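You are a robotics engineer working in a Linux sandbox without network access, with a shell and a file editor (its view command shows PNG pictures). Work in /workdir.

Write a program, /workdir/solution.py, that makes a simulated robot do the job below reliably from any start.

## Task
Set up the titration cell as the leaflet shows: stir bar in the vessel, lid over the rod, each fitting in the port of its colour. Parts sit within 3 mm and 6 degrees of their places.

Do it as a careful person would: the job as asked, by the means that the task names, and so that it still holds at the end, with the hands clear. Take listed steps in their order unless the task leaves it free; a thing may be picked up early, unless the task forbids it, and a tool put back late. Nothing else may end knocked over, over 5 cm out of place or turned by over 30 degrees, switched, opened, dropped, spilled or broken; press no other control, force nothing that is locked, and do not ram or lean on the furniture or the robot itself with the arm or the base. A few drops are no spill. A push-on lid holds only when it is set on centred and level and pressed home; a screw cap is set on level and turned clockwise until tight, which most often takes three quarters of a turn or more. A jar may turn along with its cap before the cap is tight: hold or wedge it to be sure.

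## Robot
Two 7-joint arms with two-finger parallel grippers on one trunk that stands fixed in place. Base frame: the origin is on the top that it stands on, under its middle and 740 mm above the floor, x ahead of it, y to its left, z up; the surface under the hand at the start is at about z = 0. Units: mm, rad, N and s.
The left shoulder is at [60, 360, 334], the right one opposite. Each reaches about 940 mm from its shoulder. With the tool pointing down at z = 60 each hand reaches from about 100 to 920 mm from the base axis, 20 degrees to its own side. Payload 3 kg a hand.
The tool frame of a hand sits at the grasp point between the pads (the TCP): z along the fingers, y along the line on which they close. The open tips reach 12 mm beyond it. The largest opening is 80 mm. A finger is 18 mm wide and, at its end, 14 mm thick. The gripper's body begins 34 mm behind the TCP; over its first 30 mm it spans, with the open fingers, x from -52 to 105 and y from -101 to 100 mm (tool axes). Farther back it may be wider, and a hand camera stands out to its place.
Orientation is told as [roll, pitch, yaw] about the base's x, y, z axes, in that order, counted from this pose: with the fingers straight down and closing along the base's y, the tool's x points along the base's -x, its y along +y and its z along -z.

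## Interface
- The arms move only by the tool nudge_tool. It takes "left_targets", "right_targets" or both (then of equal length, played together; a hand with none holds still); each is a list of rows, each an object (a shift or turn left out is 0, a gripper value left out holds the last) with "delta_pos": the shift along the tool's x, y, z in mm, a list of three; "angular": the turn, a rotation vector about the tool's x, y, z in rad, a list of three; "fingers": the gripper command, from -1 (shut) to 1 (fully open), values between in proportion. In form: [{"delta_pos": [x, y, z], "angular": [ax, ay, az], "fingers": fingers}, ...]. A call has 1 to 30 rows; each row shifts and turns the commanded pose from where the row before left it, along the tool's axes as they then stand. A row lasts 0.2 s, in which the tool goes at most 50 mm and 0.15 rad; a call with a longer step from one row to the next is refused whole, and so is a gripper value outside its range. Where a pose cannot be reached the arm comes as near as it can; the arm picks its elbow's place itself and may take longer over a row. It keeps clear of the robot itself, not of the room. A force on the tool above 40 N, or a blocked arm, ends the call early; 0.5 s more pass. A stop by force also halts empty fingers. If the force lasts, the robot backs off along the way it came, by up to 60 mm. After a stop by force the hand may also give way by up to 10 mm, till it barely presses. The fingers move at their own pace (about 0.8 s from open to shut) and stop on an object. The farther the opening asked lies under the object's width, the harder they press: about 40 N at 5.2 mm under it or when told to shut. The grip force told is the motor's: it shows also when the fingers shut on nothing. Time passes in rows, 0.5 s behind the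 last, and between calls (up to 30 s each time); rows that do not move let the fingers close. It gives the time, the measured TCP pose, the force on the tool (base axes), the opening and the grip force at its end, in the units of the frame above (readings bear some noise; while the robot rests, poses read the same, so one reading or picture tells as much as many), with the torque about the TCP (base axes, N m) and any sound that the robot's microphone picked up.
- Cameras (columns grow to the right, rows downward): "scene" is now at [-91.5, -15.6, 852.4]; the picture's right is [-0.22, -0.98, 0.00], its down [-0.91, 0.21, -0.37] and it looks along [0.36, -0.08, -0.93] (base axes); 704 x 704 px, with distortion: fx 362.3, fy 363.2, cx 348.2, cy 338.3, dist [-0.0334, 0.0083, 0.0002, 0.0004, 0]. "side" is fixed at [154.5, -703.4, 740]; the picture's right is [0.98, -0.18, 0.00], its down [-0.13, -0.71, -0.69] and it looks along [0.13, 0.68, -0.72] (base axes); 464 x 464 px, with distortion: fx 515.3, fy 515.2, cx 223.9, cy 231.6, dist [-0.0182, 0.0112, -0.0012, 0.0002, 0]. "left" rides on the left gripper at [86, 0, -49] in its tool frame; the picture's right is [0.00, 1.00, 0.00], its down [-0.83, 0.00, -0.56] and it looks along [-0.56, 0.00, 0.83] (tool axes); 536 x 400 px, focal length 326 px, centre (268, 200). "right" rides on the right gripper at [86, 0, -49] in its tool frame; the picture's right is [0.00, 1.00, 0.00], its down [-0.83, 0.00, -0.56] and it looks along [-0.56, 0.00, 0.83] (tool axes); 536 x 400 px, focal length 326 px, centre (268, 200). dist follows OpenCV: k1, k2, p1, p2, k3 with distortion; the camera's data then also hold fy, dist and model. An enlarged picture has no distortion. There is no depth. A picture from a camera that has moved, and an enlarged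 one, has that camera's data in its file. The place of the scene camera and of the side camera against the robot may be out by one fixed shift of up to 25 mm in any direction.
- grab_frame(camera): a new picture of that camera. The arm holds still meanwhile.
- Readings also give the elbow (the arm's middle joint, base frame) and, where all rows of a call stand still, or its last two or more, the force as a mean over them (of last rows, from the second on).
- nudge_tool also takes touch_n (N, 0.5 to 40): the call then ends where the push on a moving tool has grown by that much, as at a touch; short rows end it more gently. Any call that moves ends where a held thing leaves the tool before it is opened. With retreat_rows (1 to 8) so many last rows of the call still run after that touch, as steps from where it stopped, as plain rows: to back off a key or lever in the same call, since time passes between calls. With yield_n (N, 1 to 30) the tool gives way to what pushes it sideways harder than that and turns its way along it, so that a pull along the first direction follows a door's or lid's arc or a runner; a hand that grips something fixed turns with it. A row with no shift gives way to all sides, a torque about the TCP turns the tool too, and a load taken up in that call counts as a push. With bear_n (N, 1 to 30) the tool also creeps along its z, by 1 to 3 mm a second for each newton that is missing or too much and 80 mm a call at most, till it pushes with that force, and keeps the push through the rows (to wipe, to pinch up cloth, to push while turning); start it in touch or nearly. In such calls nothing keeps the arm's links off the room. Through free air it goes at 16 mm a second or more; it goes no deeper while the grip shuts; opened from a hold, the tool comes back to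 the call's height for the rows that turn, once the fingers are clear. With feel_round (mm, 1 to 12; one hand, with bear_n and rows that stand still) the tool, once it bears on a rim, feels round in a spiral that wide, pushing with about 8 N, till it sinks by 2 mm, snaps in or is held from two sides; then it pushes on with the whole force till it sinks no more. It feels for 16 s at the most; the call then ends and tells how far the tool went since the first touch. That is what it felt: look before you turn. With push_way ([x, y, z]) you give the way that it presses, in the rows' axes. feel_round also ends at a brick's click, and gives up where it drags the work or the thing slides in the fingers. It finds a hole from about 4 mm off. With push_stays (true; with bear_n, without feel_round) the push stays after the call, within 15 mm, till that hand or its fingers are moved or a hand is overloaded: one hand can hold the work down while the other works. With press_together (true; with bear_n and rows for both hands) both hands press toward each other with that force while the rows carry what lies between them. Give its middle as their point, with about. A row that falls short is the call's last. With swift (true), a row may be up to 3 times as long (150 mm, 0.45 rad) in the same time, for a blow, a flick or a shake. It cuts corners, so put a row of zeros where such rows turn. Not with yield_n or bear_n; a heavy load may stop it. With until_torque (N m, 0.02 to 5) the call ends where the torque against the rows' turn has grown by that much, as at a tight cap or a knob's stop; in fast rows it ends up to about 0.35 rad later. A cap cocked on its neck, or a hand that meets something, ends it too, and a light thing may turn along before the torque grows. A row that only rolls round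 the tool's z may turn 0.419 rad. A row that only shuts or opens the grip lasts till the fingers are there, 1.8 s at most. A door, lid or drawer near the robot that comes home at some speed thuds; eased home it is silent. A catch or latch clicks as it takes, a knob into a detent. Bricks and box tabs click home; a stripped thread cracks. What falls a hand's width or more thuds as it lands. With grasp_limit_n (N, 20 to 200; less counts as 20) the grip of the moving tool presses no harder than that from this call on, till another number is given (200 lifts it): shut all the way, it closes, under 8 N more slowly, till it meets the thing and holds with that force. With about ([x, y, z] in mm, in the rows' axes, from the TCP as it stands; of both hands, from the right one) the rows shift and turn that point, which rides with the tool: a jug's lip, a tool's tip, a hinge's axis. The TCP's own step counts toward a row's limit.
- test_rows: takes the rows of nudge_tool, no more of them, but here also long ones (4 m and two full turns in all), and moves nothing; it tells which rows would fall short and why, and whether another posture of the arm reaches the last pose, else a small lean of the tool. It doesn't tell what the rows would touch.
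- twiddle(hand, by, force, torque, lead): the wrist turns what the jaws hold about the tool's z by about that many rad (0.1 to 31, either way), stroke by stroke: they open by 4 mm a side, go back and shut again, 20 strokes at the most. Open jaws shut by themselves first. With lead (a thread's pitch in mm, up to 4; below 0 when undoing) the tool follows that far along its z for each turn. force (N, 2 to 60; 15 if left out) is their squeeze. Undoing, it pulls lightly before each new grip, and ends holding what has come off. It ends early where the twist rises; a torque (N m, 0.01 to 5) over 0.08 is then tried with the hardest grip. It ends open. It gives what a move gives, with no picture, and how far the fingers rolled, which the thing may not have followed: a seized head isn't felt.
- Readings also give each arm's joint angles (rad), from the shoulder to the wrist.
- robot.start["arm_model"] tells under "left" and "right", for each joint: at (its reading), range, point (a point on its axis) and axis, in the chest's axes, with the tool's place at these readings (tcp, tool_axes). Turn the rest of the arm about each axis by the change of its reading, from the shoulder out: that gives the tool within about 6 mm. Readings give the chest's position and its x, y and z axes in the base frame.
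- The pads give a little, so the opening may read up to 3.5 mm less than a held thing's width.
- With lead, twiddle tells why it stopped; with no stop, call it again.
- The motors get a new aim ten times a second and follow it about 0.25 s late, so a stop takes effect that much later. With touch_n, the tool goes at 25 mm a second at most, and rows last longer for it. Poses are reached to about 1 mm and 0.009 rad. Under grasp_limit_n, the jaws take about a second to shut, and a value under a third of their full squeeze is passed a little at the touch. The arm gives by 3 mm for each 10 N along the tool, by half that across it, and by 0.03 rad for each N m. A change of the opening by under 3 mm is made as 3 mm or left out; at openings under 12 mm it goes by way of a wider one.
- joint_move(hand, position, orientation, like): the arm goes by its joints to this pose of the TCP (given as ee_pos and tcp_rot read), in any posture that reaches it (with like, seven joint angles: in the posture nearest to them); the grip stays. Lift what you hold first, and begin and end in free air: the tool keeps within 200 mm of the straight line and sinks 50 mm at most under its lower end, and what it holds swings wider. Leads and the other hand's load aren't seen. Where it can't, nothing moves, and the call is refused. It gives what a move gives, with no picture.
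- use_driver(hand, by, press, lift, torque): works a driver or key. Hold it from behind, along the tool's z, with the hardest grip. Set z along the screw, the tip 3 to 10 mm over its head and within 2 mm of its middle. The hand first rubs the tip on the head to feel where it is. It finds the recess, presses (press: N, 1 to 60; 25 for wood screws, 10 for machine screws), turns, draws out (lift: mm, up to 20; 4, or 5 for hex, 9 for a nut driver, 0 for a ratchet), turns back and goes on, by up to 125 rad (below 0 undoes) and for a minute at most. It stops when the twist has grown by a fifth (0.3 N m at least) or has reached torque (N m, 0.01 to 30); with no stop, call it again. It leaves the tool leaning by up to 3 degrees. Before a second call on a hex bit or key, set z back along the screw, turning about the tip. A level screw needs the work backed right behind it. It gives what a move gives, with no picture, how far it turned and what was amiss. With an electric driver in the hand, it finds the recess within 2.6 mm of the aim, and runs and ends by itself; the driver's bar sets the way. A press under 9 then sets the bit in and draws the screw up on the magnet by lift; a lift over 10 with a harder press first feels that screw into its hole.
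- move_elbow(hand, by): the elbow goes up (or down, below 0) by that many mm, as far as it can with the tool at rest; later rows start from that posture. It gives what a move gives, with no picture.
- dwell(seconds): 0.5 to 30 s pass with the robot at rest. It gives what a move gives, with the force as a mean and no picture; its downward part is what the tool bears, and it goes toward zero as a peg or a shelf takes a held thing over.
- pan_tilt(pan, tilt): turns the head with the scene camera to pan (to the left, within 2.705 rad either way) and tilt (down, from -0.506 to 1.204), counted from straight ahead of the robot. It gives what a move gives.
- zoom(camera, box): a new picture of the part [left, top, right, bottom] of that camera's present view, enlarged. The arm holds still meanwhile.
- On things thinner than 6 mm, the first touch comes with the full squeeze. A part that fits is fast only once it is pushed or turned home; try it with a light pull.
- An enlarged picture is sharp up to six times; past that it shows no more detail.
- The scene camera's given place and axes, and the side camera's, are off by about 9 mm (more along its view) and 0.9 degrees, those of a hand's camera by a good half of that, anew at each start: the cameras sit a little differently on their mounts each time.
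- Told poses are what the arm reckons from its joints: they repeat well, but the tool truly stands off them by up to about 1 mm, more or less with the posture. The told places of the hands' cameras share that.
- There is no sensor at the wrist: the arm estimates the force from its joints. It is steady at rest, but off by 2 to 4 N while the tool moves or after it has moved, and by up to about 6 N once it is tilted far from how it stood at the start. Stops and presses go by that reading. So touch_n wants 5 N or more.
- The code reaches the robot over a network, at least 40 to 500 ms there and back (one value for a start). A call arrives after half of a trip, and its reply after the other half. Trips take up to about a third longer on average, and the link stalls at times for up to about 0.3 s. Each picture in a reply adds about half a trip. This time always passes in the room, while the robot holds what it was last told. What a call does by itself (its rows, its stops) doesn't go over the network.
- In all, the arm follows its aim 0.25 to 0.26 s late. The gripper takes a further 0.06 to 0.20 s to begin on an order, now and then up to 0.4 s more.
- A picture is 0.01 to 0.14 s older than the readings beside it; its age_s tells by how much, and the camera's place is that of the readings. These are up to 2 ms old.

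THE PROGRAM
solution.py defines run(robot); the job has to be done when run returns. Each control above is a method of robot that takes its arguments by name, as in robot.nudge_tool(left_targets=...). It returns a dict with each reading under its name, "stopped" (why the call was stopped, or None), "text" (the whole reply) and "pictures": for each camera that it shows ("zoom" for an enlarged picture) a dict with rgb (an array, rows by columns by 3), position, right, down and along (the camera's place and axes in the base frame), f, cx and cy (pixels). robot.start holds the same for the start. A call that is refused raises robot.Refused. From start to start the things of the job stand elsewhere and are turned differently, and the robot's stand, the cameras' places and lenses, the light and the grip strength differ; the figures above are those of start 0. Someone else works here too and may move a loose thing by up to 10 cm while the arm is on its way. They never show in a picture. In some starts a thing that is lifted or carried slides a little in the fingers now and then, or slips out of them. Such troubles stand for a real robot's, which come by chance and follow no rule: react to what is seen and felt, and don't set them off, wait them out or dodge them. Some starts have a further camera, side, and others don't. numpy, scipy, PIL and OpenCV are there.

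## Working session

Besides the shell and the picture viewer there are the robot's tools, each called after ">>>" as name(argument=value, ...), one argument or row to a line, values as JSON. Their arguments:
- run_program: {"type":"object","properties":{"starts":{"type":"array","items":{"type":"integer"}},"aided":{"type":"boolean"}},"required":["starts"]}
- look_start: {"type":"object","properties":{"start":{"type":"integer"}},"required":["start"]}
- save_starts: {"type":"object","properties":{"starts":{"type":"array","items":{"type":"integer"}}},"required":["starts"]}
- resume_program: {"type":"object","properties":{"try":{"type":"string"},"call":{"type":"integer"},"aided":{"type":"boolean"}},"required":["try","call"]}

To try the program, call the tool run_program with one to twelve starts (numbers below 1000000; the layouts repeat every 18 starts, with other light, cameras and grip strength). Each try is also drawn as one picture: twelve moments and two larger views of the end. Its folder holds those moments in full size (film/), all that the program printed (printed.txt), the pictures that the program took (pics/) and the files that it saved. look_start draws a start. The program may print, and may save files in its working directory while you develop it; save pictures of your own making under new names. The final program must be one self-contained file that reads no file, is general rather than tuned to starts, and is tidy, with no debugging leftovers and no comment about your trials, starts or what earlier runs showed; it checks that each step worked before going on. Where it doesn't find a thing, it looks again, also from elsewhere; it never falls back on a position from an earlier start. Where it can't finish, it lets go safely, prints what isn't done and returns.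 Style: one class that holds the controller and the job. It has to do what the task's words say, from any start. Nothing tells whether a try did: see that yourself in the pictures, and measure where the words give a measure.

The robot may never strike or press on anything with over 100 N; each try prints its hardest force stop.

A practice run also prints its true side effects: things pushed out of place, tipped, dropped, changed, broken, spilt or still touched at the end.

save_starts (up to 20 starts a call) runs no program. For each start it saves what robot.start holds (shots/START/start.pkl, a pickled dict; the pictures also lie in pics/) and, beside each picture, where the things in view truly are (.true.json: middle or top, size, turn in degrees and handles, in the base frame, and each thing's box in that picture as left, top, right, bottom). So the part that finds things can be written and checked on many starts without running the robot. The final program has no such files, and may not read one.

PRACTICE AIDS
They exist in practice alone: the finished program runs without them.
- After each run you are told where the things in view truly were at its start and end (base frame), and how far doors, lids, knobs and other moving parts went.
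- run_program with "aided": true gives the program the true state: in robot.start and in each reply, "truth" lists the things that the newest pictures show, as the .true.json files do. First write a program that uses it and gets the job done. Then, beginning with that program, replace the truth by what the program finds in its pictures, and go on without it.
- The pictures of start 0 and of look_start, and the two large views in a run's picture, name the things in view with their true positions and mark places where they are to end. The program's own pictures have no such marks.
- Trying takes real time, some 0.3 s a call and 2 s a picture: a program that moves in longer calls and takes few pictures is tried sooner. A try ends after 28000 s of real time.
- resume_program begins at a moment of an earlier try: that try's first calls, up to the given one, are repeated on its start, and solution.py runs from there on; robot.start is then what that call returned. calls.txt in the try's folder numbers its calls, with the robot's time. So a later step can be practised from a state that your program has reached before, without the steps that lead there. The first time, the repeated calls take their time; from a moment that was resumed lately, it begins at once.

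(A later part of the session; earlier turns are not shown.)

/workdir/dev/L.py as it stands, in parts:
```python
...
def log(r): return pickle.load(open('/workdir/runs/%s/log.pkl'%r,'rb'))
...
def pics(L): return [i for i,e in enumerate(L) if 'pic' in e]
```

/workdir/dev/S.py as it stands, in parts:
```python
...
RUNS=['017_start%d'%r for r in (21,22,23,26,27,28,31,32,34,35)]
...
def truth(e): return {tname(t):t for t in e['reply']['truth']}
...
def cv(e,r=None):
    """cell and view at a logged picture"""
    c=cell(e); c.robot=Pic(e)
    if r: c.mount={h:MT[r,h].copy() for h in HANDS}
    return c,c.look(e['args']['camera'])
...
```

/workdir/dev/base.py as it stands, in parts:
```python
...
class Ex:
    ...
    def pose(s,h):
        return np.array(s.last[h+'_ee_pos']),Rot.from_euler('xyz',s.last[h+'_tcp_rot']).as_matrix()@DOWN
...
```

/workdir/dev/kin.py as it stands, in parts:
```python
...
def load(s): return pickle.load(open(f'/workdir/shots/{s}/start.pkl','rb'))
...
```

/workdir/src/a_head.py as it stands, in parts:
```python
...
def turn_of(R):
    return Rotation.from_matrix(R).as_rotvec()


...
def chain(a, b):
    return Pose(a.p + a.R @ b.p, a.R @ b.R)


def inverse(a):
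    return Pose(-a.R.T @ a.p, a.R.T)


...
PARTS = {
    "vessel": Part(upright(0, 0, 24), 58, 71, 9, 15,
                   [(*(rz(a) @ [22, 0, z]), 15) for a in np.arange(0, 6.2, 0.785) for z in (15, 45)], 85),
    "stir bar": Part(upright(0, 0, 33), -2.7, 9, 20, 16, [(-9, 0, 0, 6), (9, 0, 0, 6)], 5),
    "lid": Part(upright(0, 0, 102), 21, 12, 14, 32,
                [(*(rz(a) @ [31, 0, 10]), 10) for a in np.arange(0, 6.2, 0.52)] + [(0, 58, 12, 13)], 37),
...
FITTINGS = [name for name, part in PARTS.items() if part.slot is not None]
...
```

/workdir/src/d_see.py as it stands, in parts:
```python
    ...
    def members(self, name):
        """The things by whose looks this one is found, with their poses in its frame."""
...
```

```bash
cd /workdir/dev; cat > s6.py <<'E'
from S import *
cv2.setNumThreads(1); out=[]
for r in RUNS[int(sys.argv[1])::2]:
    L=log(r)
    for i in pics(L):
        e=L[i]; c,v=cv(e,r); ld=c.load[v.hand]
        if not ld: continue
        T=truth(e); p=chain(v.tool,ld.pose)
        f=c.fit([v],c.members(ld.name),p,(2,.7,2,.01,.08,.03),(16,10,6,3,3),pivot=v.tool)
        d=chain(inverse(v.tool),chain(f.pose,inverse(ld.pose))); t=T.get(ld.name)
        foot=np.array([0,0,-PARTS[ld.name].depth*(ld.name in FITTINGS)])
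        tilt=np.degrees(np.arccos(f.pose.R[2,2]))
        out.append((r,i,ld.name,f.support,np.r_[d.p,np.degrees(turn_of(d.R))],f.pose.p+f.pose.R@foot-p.p-p.R@foot,tilt,t and t['tilt'],round(np.degrees(np.arcsin(v.tool.R[2,0])))))
pickle.dump(out,open('s6_%s.pkl'%sys.argv[1],'wb'))
E
cat > s6r.py <<'E'
from S import *
np.set_printoptions(precision=1)
O=pickle.load(open('s6_0.pkl','rb'))+pickle.load(open('s6_1.pkl','rb'))
for n in PARTS:
    o=[x for x in O if x[2]==n]; E=np.array([x[4] for x in o]); F=np.array([x[5] for x in o])
    print(n,len(o),'sup',np.percentile([x[3]*10 for x in o],[0,10,50]),'med',np.median(E,0),'mad',np.median(np.abs(E-np.median(E,0)),0)*1.5,'foot',np.percentile(np.hypot(*F.T[:2]),[50,90]))
    for x in o:
        if x[3]<.55 or np.abs(x[4]).max()>3: print('     ',x[0][-2:],x[1],'%.2f'%x[3],x[4],'tilt %.0f'%x[6],x[7],'tool',x[8])
E
export OMP_NUM_THREADS=1 OPENBLAS_NUM_THREADS=1; (python3 s6.py 0 & python3 s6.py 1; wait); python3 s6r.py
```

```text
vessel 30 sup [0.  2.1 7.4] med [ 0.   0.1 -0.2 -0.   0.1  0.1] mad [0.7 0.4 0.5 0.2 0.7 0.3] foot [1.1 2.1]
      31 76 0.59 [-4.   0.1  0.8  0.3 -1.8 -0.7] tilt 2 0 tool 0
      28 64 0.52 [-1.8 -0.3  0.3 -0.2  0.5  0.1] tilt 0 0 tool 0
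      32 45 0.26 [ 0.5 -0.2 -0.2 -0.2 -1.2  0.3] tilt 1 0 tool -14
      32 48 0.17 [ 0.9 -0.4 -1.1 -0.3 -1.6  0.1] tilt 2 0 tool -14
      32 50 0.24 [-0.1 -0.1 -0.5 -0.2 -1.5  0.4] tilt 2 0 tool -14
      35 64 0.00 [-0.  0. -0. -0. -0.  0.] tilt 0 0 tool -29
      35 68 0.21 [ 0.3 -0.1  0.7  0.2 -2.7 -1.4] tilt 3 0 tool -29
      35 70 0.14 [-0.1  0.  -0.2 -0.   0.6  0. ] tilt 1 0 tool -29
stir bar 46 sup [0.  1.1 7. ] med [ 0.2 -0.   0.2  0.  -2.7 -0. ] mad [1.  0.4 0.7 0.1 2.8 0.4] foot [0.8 1.7]
      21 92 0.69 [  2.3  -0.8   0.2   0.1 -19.6   0. ] tilt 19 0 tool 0
      21 94 0.89 [  2.9  -0.6   0.2   0.1 -20.9   0.2] tilt 21 0 tool 0
      21 96 0.90 [  2.8  -0.5   0.2   0.  -21.4   0.3] tilt 22 0 tool 0
      27 89 0.63 [-0.1 -0.3 -0.4  0.  -3.8 -0.9] tilt 4 0 tool 0
      27 91 1.00 [-0.2 -0.5  0.1  0.1 -3.9 -0.4] tilt 4 0 tool 0
      31 92 0.13 [-1.3 -0.1 -2.5  0.1 -3.2 -0.3] tilt 3 0 tool 0
      31 94 0.91 [  1.9  -0.2   0.1   0.1 -19.    0.2] tilt 19 0 tool 0
      31 96 0.93 [  2.   -0.2   0.2  -0.1 -18.9   0.6] tilt 19 0 tool 0
      34 96 0.00 [-0.  0.  0.  0.  0.  0.] tilt 0 1 tool -28
      34 103 0.20 [ 0.5 -0.   0.5  0.  -0.7 -0.1] tilt 1 1 tool -29
      34 105 0.37 [ 0.7 -0.3  0.9  0.  -1.1 -0.3] tilt 1 1 tool -29
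      34 123 0.63 [-0.3  1.  -0.  -0.1 -3.3 -0.4] tilt 3 0 tool 0
      22 88 0.85 [  3.5  -0.4   1.6  -0.1 -23.7   0.3] tilt 24 0 tool 0
      22 90 0.84 [  2.9  -0.4   0.9   0.1 -22.5  -0.1] tilt 23 0 tool 0
      22 92 0.94 [  3.7   0.2   0.8   0.1 -22.1  -0.2] tilt 22 0 tool 0
      26 89 0.09 [ 0.6 -0.1  0.9  0.   2.1  0. ] tilt 2 2 tool -29
      26 92 0.05 [-0.7  0.  -1.  -0.  -2.6 -0. ] tilt 3 2 tool -29
      26 94 0.53 [0.2 0.  0.4 0.  3.  0.1] tilt 3 2 tool -29
      26 111 0.83 [ 0.8  0.1 -0.1  0.  -4.2  0.9] tilt 4 0 tool 0
      26 116 0.44 [-0.7 -0.2 -1.2  0.  -2.6  0.2] tilt 2 0 tool 0
      28 111 0.61 [ 1.4 -0.8  1.   0.1 -5.1  1.5] tilt 5 0 tool 0
      28 113 0.41 [ 0.4 -1.2  0.4  0.1 -3.8  0.1] tilt 4 1 tool 0
      28 115 0.11 [ 0.2 -0.1  0.3  0.   0.6  0.2] tilt 1 1 tool 0
      32 68 0.10 [ 1.4 -0.   1.7 -0.  -0.   0.2] tilt 0 0 tool 0
      32 70 0.94 [  1.8   0.4   0.9  -0.  -13.6  -0.3] tilt 13 0 tool 0
      32 72 0.99 [  1.5   0.1   0.5   0.  -12.1  -0.1] tilt 12 0 tool 0
      32 91 0.93 [  3.   -0.5   0.4   0.  -18.3   0.4] tilt 18 0 tool 0
      32 93 0.01 [-0.6  0.  -1.1  0.  -1.4 -0.1] tilt 1 0 tool 0
      32 95 0.18 [ 1.6  0.2  1.5  0.1  0.4 -0.6] tilt 0 0 tool 0
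      35 88 0.94 [-0.  -1.7 -0.5  0.4 -5.4  0.9] tilt 5 0 tool 43
      35 113 0.50 [-0.9 -0.5 -1.3  0.   1.  -0.6] tilt 1 0 tool 0
      35 130 0.68 [ 0.1  0.9  0.5 -0.1 -4.1  1.1] tilt 4 0 tool 0
      35 134 0.50 [-0.2  0.1 -0.2 -0.  -0.8 -0.2] tilt 1 0 tool 0
lid 30 sup [0.2 5.7 9.1] med [ 0.3 -0.4 -0.2 -0.   0.1  0.2] mad [1.1 1.  0.4 0.1 0.5 0.3] foot [1.6 2.8]
      34 145 0.90 [ 3.  -0.1 -0.5  0.1 -0.1  0.2] tilt 0 0 tool -14
      28 141 0.02 [-2.1 -0.1  1.1 -0.5 -0.8  2.8] tilt 2 16 tool -29
      28 144 0.07 [-3.5  0.6 -0.7 -0.6  1.6  3.4] tilt 3 17 tool -29
      28 146 0.03 [-0.4  0.6 -1.  -0.7 -6.9  1.4] tilt 7 17 tool -29
sleeve 32 sup [3.4 5.  7.8] med [ 0.9  0.  -0.9  0.  -2.7 -0. ] mad [1.2 0.8 1.1 0.1 2.3 0.1] foot [1.6 2.9]
      21 150 0.82 [ 1.7 -1.4 -2.1  0.2 -3.   0.3] tilt 3 0 tool 0
      21 152 0.80 [ 2.9 -1.5 -2.3  0.2 -3.1 -0.2] tilt 3 0 tool 0
      21 154 0.70 [-0.2 -1.5 -0.8  0.2 -4.5  0.2] tilt 5 0 tool 0
      23 128 0.84 [ 3.1 -0.1 -1.3  0.  -2.6  0. ] tilt 3 0 tool 0
      23 130 0.80 [ 0.9 -0.1 -0.2  0.  -3.5  0.2] tilt 3 0 tool 0
      23 137 0.52 [ 1.6  0.1 -2.3 -0.   2.9 -0.1] tilt 3 5 tool 0
      23 139 0.49 [-0.5  0.  -1.5  0.  -3.3 -0.1] tilt 3 5 tool 0
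      27 148 0.93 [ 3.1  0.6  0.3 -0.1 -4.8 -0.4] tilt 5 0 tool 14
      34 163 0.62 [ 4.   0.4 -1.6 -0.3 -8.4 -0.2] tilt 8 0 tool 0
      34 165 0.85 [ 3.7  0.4 -0.7 -0.1 -3.9  0.1] tilt 4 0 tool 0
      34 167 0.74 [ 1.9  0.7  0.6 -0.1 -5.  -0. ] tilt 5 0 tool 0
      22 154 0.75 [ 0.5  0.3 -0.7 -0.  -4.8  0. ] tilt 5 0 tool 0
      26 161 0.34 [  0.8  -0.7  -1.9   0.1 -14.7   0. ] tilt 15 1 tool 0
      26 163 0.55 [ 0.6  0.1 -0.8  0.  -8.3  0.2] tilt 8 1 tool 0
      28 165 0.76 [ 0.2  0.8 -1.  -0.  -3.9 -0.1] tilt 4 0 tool 0
      32 135 0.44 [ 2.  -1.  -0.8 -0.1 -9.5 -0.2] tilt 10 0 tool 0
      35 181 0.41 [ 0.6  1.3 -1.2 -0.  -8.6 -0.1] tilt 9 0 tool 0
stopper 30 sup [4.9 6.6 8.8] med [ 1.4 -0.2 -0.9  0.3 -0.7  0.1] mad [0.9 1.  0.9 0.3 0.6 0.3] foot [1.9 2.6]
      23 158 0.51 [ 2.  -0.  -0.8  0.5  0.3  0.1] tilt 1 1 tool 0
      32 151 0.96 [ 3.5  0.9 -2.1 -0.7 -1.8  1.2] tilt 2 2 tool -14
      32 154 0.49 [-1.3 -0.9  3.3  0.  -0.3  0. ] tilt 0 2 tool -14
      32 156 0.63 [-0.  -0.6  0.6 -0.1  3.5 -0.1] tilt 3 2 tool -14
temperature probe 30 sup [5.4 7.2 9.5] med [ 1.  -0.3  0.6 -0.1 -1.8 -0.1] mad [0.7 0.4 0.9 0.3 1.  0.1] foot [2.8 5. ]
      32 174 0.54 [ 0.  -1.1  1.4 -0.1 -0.2 -0.1] tilt 0 1 tool 0
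      35 225 0.81 [ 1.4  2.   1.  -0.6 -3.2 -0.1] tilt 3 0 tool 0
dosing tip 30 sup [7.  7.3 8. ] med [ 0.1 -0.4 -0.3 -0.5  0.4  0.1] mad [1.  0.7 0.6 0.5 2.7 0.2] foot [3.1 7. ]
      21 216 0.70 [-1.9 -0.1 -0.7 -0.5  4.4  0.2] tilt 5 0 tool 0
      21 218 0.73 [-1.8 -0.4 -0.7 -0.4  3.6 -0.1] tilt 4 0 tool 0
      31 195 0.75 [-2.  -0.3 -0.8 -0.2  4.4  0.1] tilt 4 0 tool 0
      34 225 0.71 [-0.1 -1.2  0.2 -0.7  3.7  0.2] tilt 4 1 tool 0
      26 231 0.85 [-1.1 -0.5 -0.7 -0.6  3.   0.1] tilt 3 0 tool 0
      32 195 0.82 [ 0.2 -1.  -0.2  0.4  3.4 -0.2] tilt 3 1 tool 0
      32 197 0.78 [ 0.1 -1.3 -0.3  0.5  4.  -0.4] tilt 4 1 tool 0
drying tube 30 sup [5.6 6.  9.2] med [ 0.8 -0.3 -0.  -0.1 -0.3  0. ] mad [1.1 0.5 2.  0.3 1.  0.2] foot [1.2 2. ]
      23 217 0.56 [ 3.5 -0.2 -2.9  0.2 -2.4 -0.7] tilt 3 0 tool -29
      23 220 0.70 [ 3.5 -0.4 -2.6  0.2 -2.4 -0.7] tilt 3 0 tool -29
      26 248 0.57 [ 2.5  0.  -1.8 -0.1 -3.9  0.2] tilt 4 0 tool -28
electrode 30 sup [5.6 6.6 9.5] med [ 0.4 -0.2  0.   0.   0.   0.1] mad [1.  0.4 0.6 0.3 0.5 0.3] foot [2.  4.1]
      31 237 0.58 [ 1.3 -0.2 -0.2 -0.  -3.1 -0.1] tilt 3 0 tool 0
```

```bash
cd /workdir && ls -la . src dev && cat src/a_head.py
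```

```text
.:
total 80
drwxr-xr-x  9 agent agent  4096 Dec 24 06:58 .
drwxr-xr-x 22 root  root   4096 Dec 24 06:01 ..
drwxr-xr-x  2 agent agent  4096 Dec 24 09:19 dev
drwxr-xr-x  2 agent agent  4096 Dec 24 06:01 pics
drwxr-xr-x 36 agent agent  4096 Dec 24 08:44 runs
drwxr-xr-x 38 agent agent  4096 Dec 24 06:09 shots
-rw-r--r--  1 agent agent 42983 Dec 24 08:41 solution.py
drwxr-xr-x  2 agent agent  4096 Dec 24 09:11 src
drwxr-xr-x  3 agent agent  4096 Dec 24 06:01 start0
drwxr-xr-x  2 agent agent  4096 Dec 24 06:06 v

dev:
total 720
drwxr-xr-x 2 agent agent   4096 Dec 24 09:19 .
drwxr-xr-x 9 agent agent   4096 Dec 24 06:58 ..
-rw-r--r-- 1 agent agent   1250 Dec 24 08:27 L.py
-rw-r--r-- 1 agent agent   1357 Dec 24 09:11 S.py
-rw-r--r-- 1 agent agent   3122 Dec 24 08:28 aided.py
-rw-r--r-- 1 agent agent   4204 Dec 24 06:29 base.py
-rw-r--r-- 1 agent agent 106428 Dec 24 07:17 bound.pkl
-rw-r--r-- 1 agent agent    541 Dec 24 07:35 build.py
-rw-r--r-- 1 agent agent   5240 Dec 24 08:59 core.py
-rw-r--r-- 1 agent agent    694 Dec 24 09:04 dims.json
-rw-r--r-- 1 agent agent    230 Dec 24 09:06 dims_a.json
-rw-r--r-- 1 agent agent    292 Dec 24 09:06 dims_b.json
-rw-r--r-- 1 agent agent   1225 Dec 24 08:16 drop.py
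-rw-r--r-- 1 agent agent   1644 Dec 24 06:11 e1.py
-rw-r--r-- 1 agent agent   2279 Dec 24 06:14 e2.py
-rw-r--r-- 1 agent agent   1255 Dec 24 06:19 e3.py
-rw-r--r-- 1 agent agent   3982 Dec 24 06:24 e4.py
-rw-r--r-- 1 agent agent   4594 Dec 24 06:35 e5.py
-rw-r--r-- 1 agent agent   1123 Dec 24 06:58 e6.py
-rw-r--r-- 1 agent agent   1702 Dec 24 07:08 e7.py
-rw-r--r-- 1 agent agent    961 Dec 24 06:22 g1.pkl
-rw-r--r-- 1 agent agent   1288 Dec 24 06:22 g1.py
-rw-r--r-- 1 agent agent   2336 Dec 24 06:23 g2.py
-rw-r--r-- 1 agent agent   3210 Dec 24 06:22 geo.py
-rw-r--r-- 1 agent agent    342 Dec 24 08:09 k1.py
-rw-r--r-- 1 agent agent    628 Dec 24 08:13 k2.py
-rw-r--r-- 1 agent agent    467 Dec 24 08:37 k3.py
-rw-r--r-- 1 agent agent   2074 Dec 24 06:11 kin.py
-rw-r--r-- 1 agent agent   2065 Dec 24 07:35 log.py
-rw-r--r-- 1 agent agent   1084 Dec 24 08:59 m1.py
-rw-r--r-- 1 agent agent   3297 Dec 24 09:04 mod.py
-rw-r--r-- 1 agent agent    843 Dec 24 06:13 mont.py
-rw-r--r-- 1 agent agent   3733 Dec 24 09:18 mounts.pkl
-rw-r--r-- 1 agent agent   1933 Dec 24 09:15 mounts_old.pkl
-rw-r--r-- 1 agent agent   1145 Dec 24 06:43 o1.py
-rw-r--r-- 1 agent agent   1414 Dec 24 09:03 ov.py
-rw-r--r-- 1 agent agent   2147 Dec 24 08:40 p1.py
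-rw-r--r-- 1 agent agent   1073 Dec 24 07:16 p2.py
-rw-r--r-- 1 agent agent   1182 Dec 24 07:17 p3.py
-rw-r--r-- 1 agent agent   3012 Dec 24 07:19 p4.py
-rw-r--r-- 1 agent agent    804 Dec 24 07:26 p5.py
-rw-r--r-- 1 agent agent    958 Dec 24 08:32 p6.py
-rw-r--r-- 1 agent agent    340 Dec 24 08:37 pall.sh
-rw-r--r-- 1 agent agent    596 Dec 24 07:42 r1.py
-rw-r--r-- 1 agent agent    616 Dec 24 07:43 r2.py
-rw-r--r-- 1 agent agent   2385 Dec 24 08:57 r3.py
-rw-r--r-- 1 agent agent    712 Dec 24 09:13 s1.py
-rw-r--r-- 1 agent agent  94977 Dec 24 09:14 s1_0.pkl
-rw-r--r-- 1 agent agent  94977 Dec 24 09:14 s1_1.pkl
-rw-r--r-- 1 agent agent    768 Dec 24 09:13 s1r.py
-rw-r--r-- 1 agent agent   1242 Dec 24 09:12 s2.py
-rw-r--r-- 1 agent agent   1666 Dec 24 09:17 s3.py
-rw-r--r-- 1 agent agent  47987 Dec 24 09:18 s3_0.pkl
-rw-r--r-- 1 agent agent  49583 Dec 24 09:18 s3_1.pkl
-rw-r--r-- 1 agent agent    807 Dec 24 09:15 s3r.py
-rw-r--r-- 1 agent agent    741 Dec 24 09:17 s4.py
-rw-r--r-- 1 agent agent    378 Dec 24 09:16 s5.py
-rw-r--r-- 1 agent agent    763 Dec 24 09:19 s6.py
-rw-r--r-- 1 agent agent  26887 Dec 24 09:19 s6_0.pkl
-rw-r--r-- 1 agent agent  28432 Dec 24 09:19 s6_1.pkl
-rw-r--r-- 1 agent agent    563 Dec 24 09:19 s6r.py
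-rw-r--r-- 1 agent agent   1290 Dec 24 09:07 st.py
-rw-r--r-- 1 agent agent    508 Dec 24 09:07 st2.py
-rw-r--r-- 1 agent agent    435 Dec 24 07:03 t1.py
-rw-r--r-- 1 agent agent   1581 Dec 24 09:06 ta.txt
-rw-r--r-- 1 agent agent   1241 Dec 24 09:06 tb.txt
-rw-r--r-- 1 agent agent    735 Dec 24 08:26 tr.py
-rw-r--r-- 1 agent agent   2891 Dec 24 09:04 tune.py
-rw-r--r-- 1 agent agent   1310 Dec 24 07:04 tw.py
-rw-r--r-- 1 agent agent    241 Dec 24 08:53 v1.py
-rw-r--r-- 1 agent agent    732 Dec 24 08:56 v2.py

src:
total 72
drwxr-xr-x 2 agent agent  4096 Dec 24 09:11 .
drwxr-xr-x 9 agent agent  4096 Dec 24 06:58 ..
-rw-r--r-- 1 agent agent 11362 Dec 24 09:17 a_head.py
-rw-r--r-- 1 agent agent 16441 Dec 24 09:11 b_motion.py
-rw-r--r-- 1 agent agent  6676 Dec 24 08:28 c_plan.py
-rw-r--r-- 1 agent agent 13164 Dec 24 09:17 d_see.py
-rw-r--r-- 1 agent agent  7404 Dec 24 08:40 e_job.py
"""Sets up the titration cell in the order of its leaflet. Lengths are in mm, angles in rad."""
import itertools
from collections import namedtuple

import cv2
import numpy as np
from scipy.ndimage import gaussian_filter1d
from scipy.spatial.transform import Rotation

UP = np.array([0.0, 0.0, 1.0])
DOWN = np.diag([-1.0, 1.0, -1.0])
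HANDS = ("left", "right")
THINGS = ("stand", "holder", "vessel", "stir bar", "lid")
MIRROR = {"left": -1, "right": 1}
LOW = np.array([-2.862, -1.728, -2.862, 0.105, -2.862, -0.576, -3.648])
HIGH = np.array([2.862, 1.728, 2.862, 3.037, 2.862, 3.124, 2.077])
PARKED = np.array([0.0, -0.3, 0.0, 1.2, 0.0, 2.45, 0.0])
LENS = np.array([86.0, 0.0, -49.0])
SIGHT = np.array([-0.562, 0.0, 0.827])
CRUISE = 200
TOUCH = 10
TILTS = (0.0, 0.25, -0.25, 0.5, -0.5, 0.75, -0.75)

# Balls (x, y, z, radius) that cover each link, in the frames that links() returns.
LINK_BALLS = [np.array(balls, float) for balls in (
    [(0, -72, 0, 63), (0, 72, 0, 63)],
    [(0, 0, 100, 65), (0, 0, 170, 65), (25, 0, 245, 65), (82, -55, 316, 60), (82, 55, 316, 60)],
    [(-60, 0, 70, 65), (-82, 0, 130, 62), (-82, 0, 195, 60)],
    [(0, side * y, z, r) for side in (-1, 1) for y, z, r in ((50, -130, 40), (72, -65, 36), (72, 0, 46))],
    [(0, 0, 0, 55), (-88, 0, -28, 53), (-88, 0, 15, 53), (-88, 0, 55, 54)],
)]
PALM_BALLS = np.array(
    [(x, y, -44, 10) for x in (-16, 0, 16) for y in np.linspace(-91, 91, 13)]
    + [(0, y, z, 29) for y in np.linspace(-76, 76, 6) for z in (-66, -86)]
    + [(-41, 0, -56, 11), (-30, 0, -72, 24), (45, 0, -80, 18), (72, 0, -74, 18), (-10, -62, -128, 32)]
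    + [(x, y, z, 12) for x in (80, 94) for y in (-24, 0, 24) for z in (-52, -70)])

Pose = namedtuple("Pose", "p R")
# An upright box with rounded corners whose x faces lean inward by `taper` for each mm of height.
Solid = namedtuple("Solid", "pose half radius top taper", defaults=[0.0])
# A vertical way between a working pose and the posture `above` it.
Approach = namedtuple("Approach", "cost hand pose q above")
# How to take a part, and the free spot to bring it to if it cannot go straight to its seat.
Plan = namedtuple("Plan", "cost way grasp spot", defaults=[None])
Load = namedtuple("Load", "name pose")
# In a part's own frame: where it belongs on the stand, how low the finger tips take it, its width there, how much
# wider they open, how far it reaches into its seat, balls that cover it, its top and a fitting's slot in the holder.
Part = namedtuple("Part", "seat tips width slack depth balls top slot", defaults=[None])
# A convex piece of a thing between two rings of points. `bore` is the share of its width that is hollow.
Slice = namedtuple("Slice", "colour rings bore")
View = namedtuple("View", "hand rgb lens f centre tool opening")
Match = namedtuple("Match", "support pose")


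def rz(a):
    c, s, o = np.cos(a), np.sin(a), np.zeros(np.shape(a))
    return np.stack([c, -s, o, s, c, o, o, o, o + 1], -1).reshape(np.shape(a) + (3, 3))


def ry(a):
    c, s, o = np.cos(a), np.sin(a), np.zeros(np.shape(a))
    return np.stack([c, o, s, o, o + 1, o, -s, o, c], -1).reshape(np.shape(a) + (3, 3))


def turn(vector):
    return Rotation.from_rotvec(vector).as_matrix()


def turn_of(R):
    return Rotation.from_matrix(R).as_rotvec()


def upright(x, y, z=0.0, yaw=0.0):
    return Pose(np.array([x, y, z], float), rz(yaw))


def yaw_of(pose):
    return np.arctan2(pose.R[1, 0], pose.R[0, 0])


def chain(a, b):
    return Pose(a.p + a.R @ b.p, a.R @ b.R)


def inverse(a):
    return Pose(-a.R.T @ a.p, a.R.T)


def nudged(pose, change):
    return chain(pose, Pose(change[:3], turn(change[3:])))


def raised(pose, height):
    return Pose(pose.p + height * UP, pose.R)


def apart(a, b):
    return np.hypot(*(a.p - b.p)[:2])


def fitting(slot, port, tips, width, depth, top, rest=121):
    seat = upright(25 * np.cos(np.radians(port)), 25 * np.sin(np.radians(port)), rest)
    return Part(seat, tips, width, 12, depth, [(0, 0, z, 8) for z in np.arange(8 - depth, top - 7, 12)], top, slot)


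PARTS = {
    "vessel": Part(upright(0, 0, 24), 58, 71, 9, 15,
                   [(*(rz(a) @ [22, 0, z]), 15) for a in np.arange(0, 6.2, 0.785) for z in (15, 45)], 85),
    "stir bar": Part(upright(0, 0, 33), -2.7, 9, 20, 16, [(-9, 0, 0, 6), (9, 0, 0, 6)], 5),
    "lid": Part(upright(0, 0, 102), 21, 12, 14, 32,
                [(*(rz(a) @ [31, 0, 10]), 10) for a in np.arange(0, 6.2, 0.52)] + [(0, 58, 12, 13)], 37),
    "sleeve": fitting(-100, 90, 1.5, 21, 12, 12),
    "stopper": fitting(-60, 306, 22, 14.5, 19, 38),
    "temperature probe": fitting(20, 18, 23, 14, 79, 50),
    "dosing tip": fitting(-20, 162, 22.5, 14, 79, 46),
    "drying tube": fitting(100, 234, 35, 15, 18, 56),
    "electrode": fitting(60, 90, 23, 15, 85, 48, rest=133),
}
FITTINGS = [name for name, part in PARTS.items() if part.slot is not None]
TRUNK = [Solid(upright(-200, 0), (237, 6), 8, 900, 0.25), Solid(upright(-15, 0), (0, 0), 60, 56)] + [
    solid for y in (-360, 360)
    for solid in (Solid(upright(27, y), (45, 11), 83, 149), Solid(upright(60, y), (0, 0), 62, 334))]
SHAPES = {
    "stand": [Solid(upright(0, 12.5), (60, 67.5), 0, 37), Solid(upright(0, 57), (0, 0), 5, 139)],
    "holder": [Solid(upright(0, 0, 0, np.pi / 2), (40, 125), 0, 98, 0.24)],
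    "vessel": [Solid(upright(0, 0), (0, 0), 36, 85)],
    "lid": [Solid(upright(0, 0), (0, 0), 41, 19), Solid(upright(0, 50), (0, 0), 21, 19)],
    **{name: [Solid(upright(0, 0), (0, 0), PARTS[name].width / 2 + 0.5, PARTS[name].top)] for name in FITTINGS},
}

# A colour's tone: blue against red, green against both and brightness, in logarithms, counted from the table's.
TONE = np.array([[-1, -0.575, 0.167], [0, 1.15, 0.167], [1, -0.575, 0.167]])
COLOURS = {"table": (0, 0, 0), "white": (-0.35, 0.02, 0.22), "grey": (-0.25, -0.02, 0.02), "dark": (-0.3, 0, -0.35),
           "red": (-1.15, -0.42, -0.1), "green": (-0.17, 0.55, -0.07), "blue": (0.5, -0.02, -0.05),
           "yellow": (-1.3, 0.4, 0.05), "purple": (-0.2, -0.48, -0.07), "unknown": (0, 0, 0)}
TONES = np.array(list(COLOURS.values()))
UNKNOWN = len(COLOURS) - 1
PORTS = {"purple": "sleeve", "red": "stopper", "yellow": "temperature probe", "blue": "dosing tip",
         "green": "drying tube"}
ROUND = rz((np.arange(40) + 0.5) * np.pi / 20)[:, :, 0]


def drum(colour, low, high, radius, at=(0, 0), half=(0, 0), bore=0.0, step=5):
    """Slices of an upright cylinder, or with `half` of a box with rounded corners."""
    rings = [[*at, z] + np.sign(ROUND) * [*half, 0] + radius * ROUND
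             for z in np.linspace(low, high, int((high - low) / step) + 2)]
    return [Slice(list(COLOURS).index(colour), np.array(pair), bore) for pair in zip(rings, rings[1:])]


def patch(colour, z, radius, **shape):
    return drum(colour, z, z + 0.1, radius, **shape)


def reshaped(slices, change):
    return [piece._replace(rings=change(piece.rings)) for piece in slices]


def tent(rings):
    return np.dstack([rings[..., 0] * (1 - rings[..., 2] / 265), rings[..., 1:]])


def port_rings(width):
    return [piece for colour, name in PORTS.items() for piece in patch(
        colour, 19.1, width + 3.05 * (name == "sleeve"), at=PARTS[name].seat.p[:2])]


PLUG = drum("white", -18.7, -13, 4.3) + drum("white", -13, -3, 5.5)
GLASS = drum("unknown", 0, 70, 36.5)
# How things look.
MODELS = {
    "leaflet": reshaped(drum("white", 0, 264, 0, half=(96.5, 210), step=30), tent),
    "stand": (drum("white", 4.5, 21.7, 5, (0, 12.5), (55, 62.5), step=30)
              + drum("grey", 24.6, 37.5, 42.05, bore=0.875, step=30) + drum("unknown", 24, 139, 5.5, (0, 57.5))),
    "holder": (drum("grey", 0, 7.7, 0, half=(124.5, 39.8), step=30) + drum("grey", 83, 98, 0, half=(125, 17.3), step=30)
               + [piece for x in (-120, 120) for piece in drum("grey", 7, 83, 0, (x, 0), (5, 17.3), step=90)]
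               + [piece for name in FITTINGS for piece in patch(
                   "dark", 98, 9.8 if name == "sleeve" else 7.2, at=(PARTS[name].slot, 0))]),
    "vessel": (drum("white", 72.5, 85, 35.9, bore=1.0, step=30) + patch("dark", 85, 36, bore=0.93)
               + patch("unknown", 85.1, 31.5)),
    "stir bar": drum("white", -2, 2, 4.2, half=(11, 0.9), step=30),
    "lid": (reshaped(drum("white", 1.5, 19.1, 41, step=30),
                     lambda rings: rings + (ROUND[:, 1:2] > 0.48) * ([0, 58, 0] - 28 * ROUND))
            + port_rings(10.05) + drum("white", 19.1, 37, 6)
            + [piece._replace(colour=UNKNOWN) for piece in port_rings(6.7)]),
    "sleeve": drum("white", -11.4, -3, 8.4) + drum("white", 0, 10.5, 11) + patch("dark", 10.5, 6.2),
    "stopper": PLUG + drum("red", 0, 3.5, 7.5) + drum("red", 3.5, 21.6, 4.2) + drum("red", 21.6, 36.5, 7),
    "temperature probe": (PLUG + drum("unknown", -79, -19, 1.5) + drum("yellow", 0, 40.3, 7.3)
                          + drum("unknown", 40.3, 50, 4.5)),
    "dosing tip": PLUG + drum("white", -79, -19, 2) + drum("blue", 0, 34.3, 7) + drum("white", 34.3, 45.5, 2.5),
    "drying tube": PLUG + drum("green", 0, 8.3, 7.8) + drum("white", 8.3, 46.2, 7.8) + drum("green", 46.2, 54.5, 8),
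    "electrode": drum("white", -81, -3, 6) + drum("purple", 0, 37, 7.8) + drum("unknown", 37, 48.5, 5.3),
}
# Loops of points whose colours give a thing away from almost any side.
PROBES = {
    "leaflet": (reshaped(patch("white", 15, 0, at=(-96, 0), half=(0, 195)), tent)
                + patch("table", 0, 0, at=(-112, 0), half=(0, 195))
                + [piece for y in (-1, 1) for colour, off in (("white", 198), ("table", 225))
                   for piece in reshaped(patch(colour, 40, 0, at=(-96, y * off), half=(20, 0)), tent)]),
    "stand": (patch("white", 24, 0, at=(0, 12.5), half=(54, 61)) + patch("white", 24, 27) + patch("grey", 32, 39.5)
              + patch("table", 14, 0, at=(0, 12.5), half=(70, 78))),
    "holder": (patch("grey", 98, 0, half=(121, 13)) + patch("grey", 8, 0, half=(119, 34))
               + patch("table", 4, 0, half=(133, 48))),
    "vessel": patch("white", 79, 36) + patch("table", 79, 43) + patch("table", 79, 29),
    "stir bar": patch("white", 0, 1.5, half=(10, 0)) + patch("table", 0, 11, half=(10, 0)),
    "lid": port_rings(8.4) + patch("white", 19, 38) + patch("white", 19, 0, at=(0, 46), half=(13, 0)),
    "sleeve": patch("white", 9, 8.5) + patch("dark", 10, 2),
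    "stopper": patch("red", 30, 3) + patch("red", 10, 2),
    "temperature probe": patch("yellow", 30, 4) + patch("yellow", 10, 4),
    "dosing tip": patch("blue", 26, 4) + patch("blue", 8, 4),
    "drying tube": patch("green", 51, 4) + patch("green", 4, 4),
    "electrode": patch("purple", 28, 4) + patch("purple", 8, 4),
}


class Setback(Exception):
    """A step did not work and may be tried again."""


class TitrationCell:
    """Finds the parts with the cameras, plans the arms' moves and assembles the cell."""

    def __init__(self, robot):
        self.robot = robot
        self.reading = robot.start
        self.random = np.random.default_rng(0)
        self.aim = {hand: self.measured(hand) for hand in HANDS}
        self.load = dict.fromkeys(HANDS)
        self.mount = {hand: np.zeros(6) for hand in HANDS}
        self.walls = np.array([660.0, 520.0])
        self.leaflets = [upright(600, y) for y in (-420, 0, 420)]
        self.at = {}
        self.overviews = []
        self.loose = set()
        self.done = []
        self.refused = []
```

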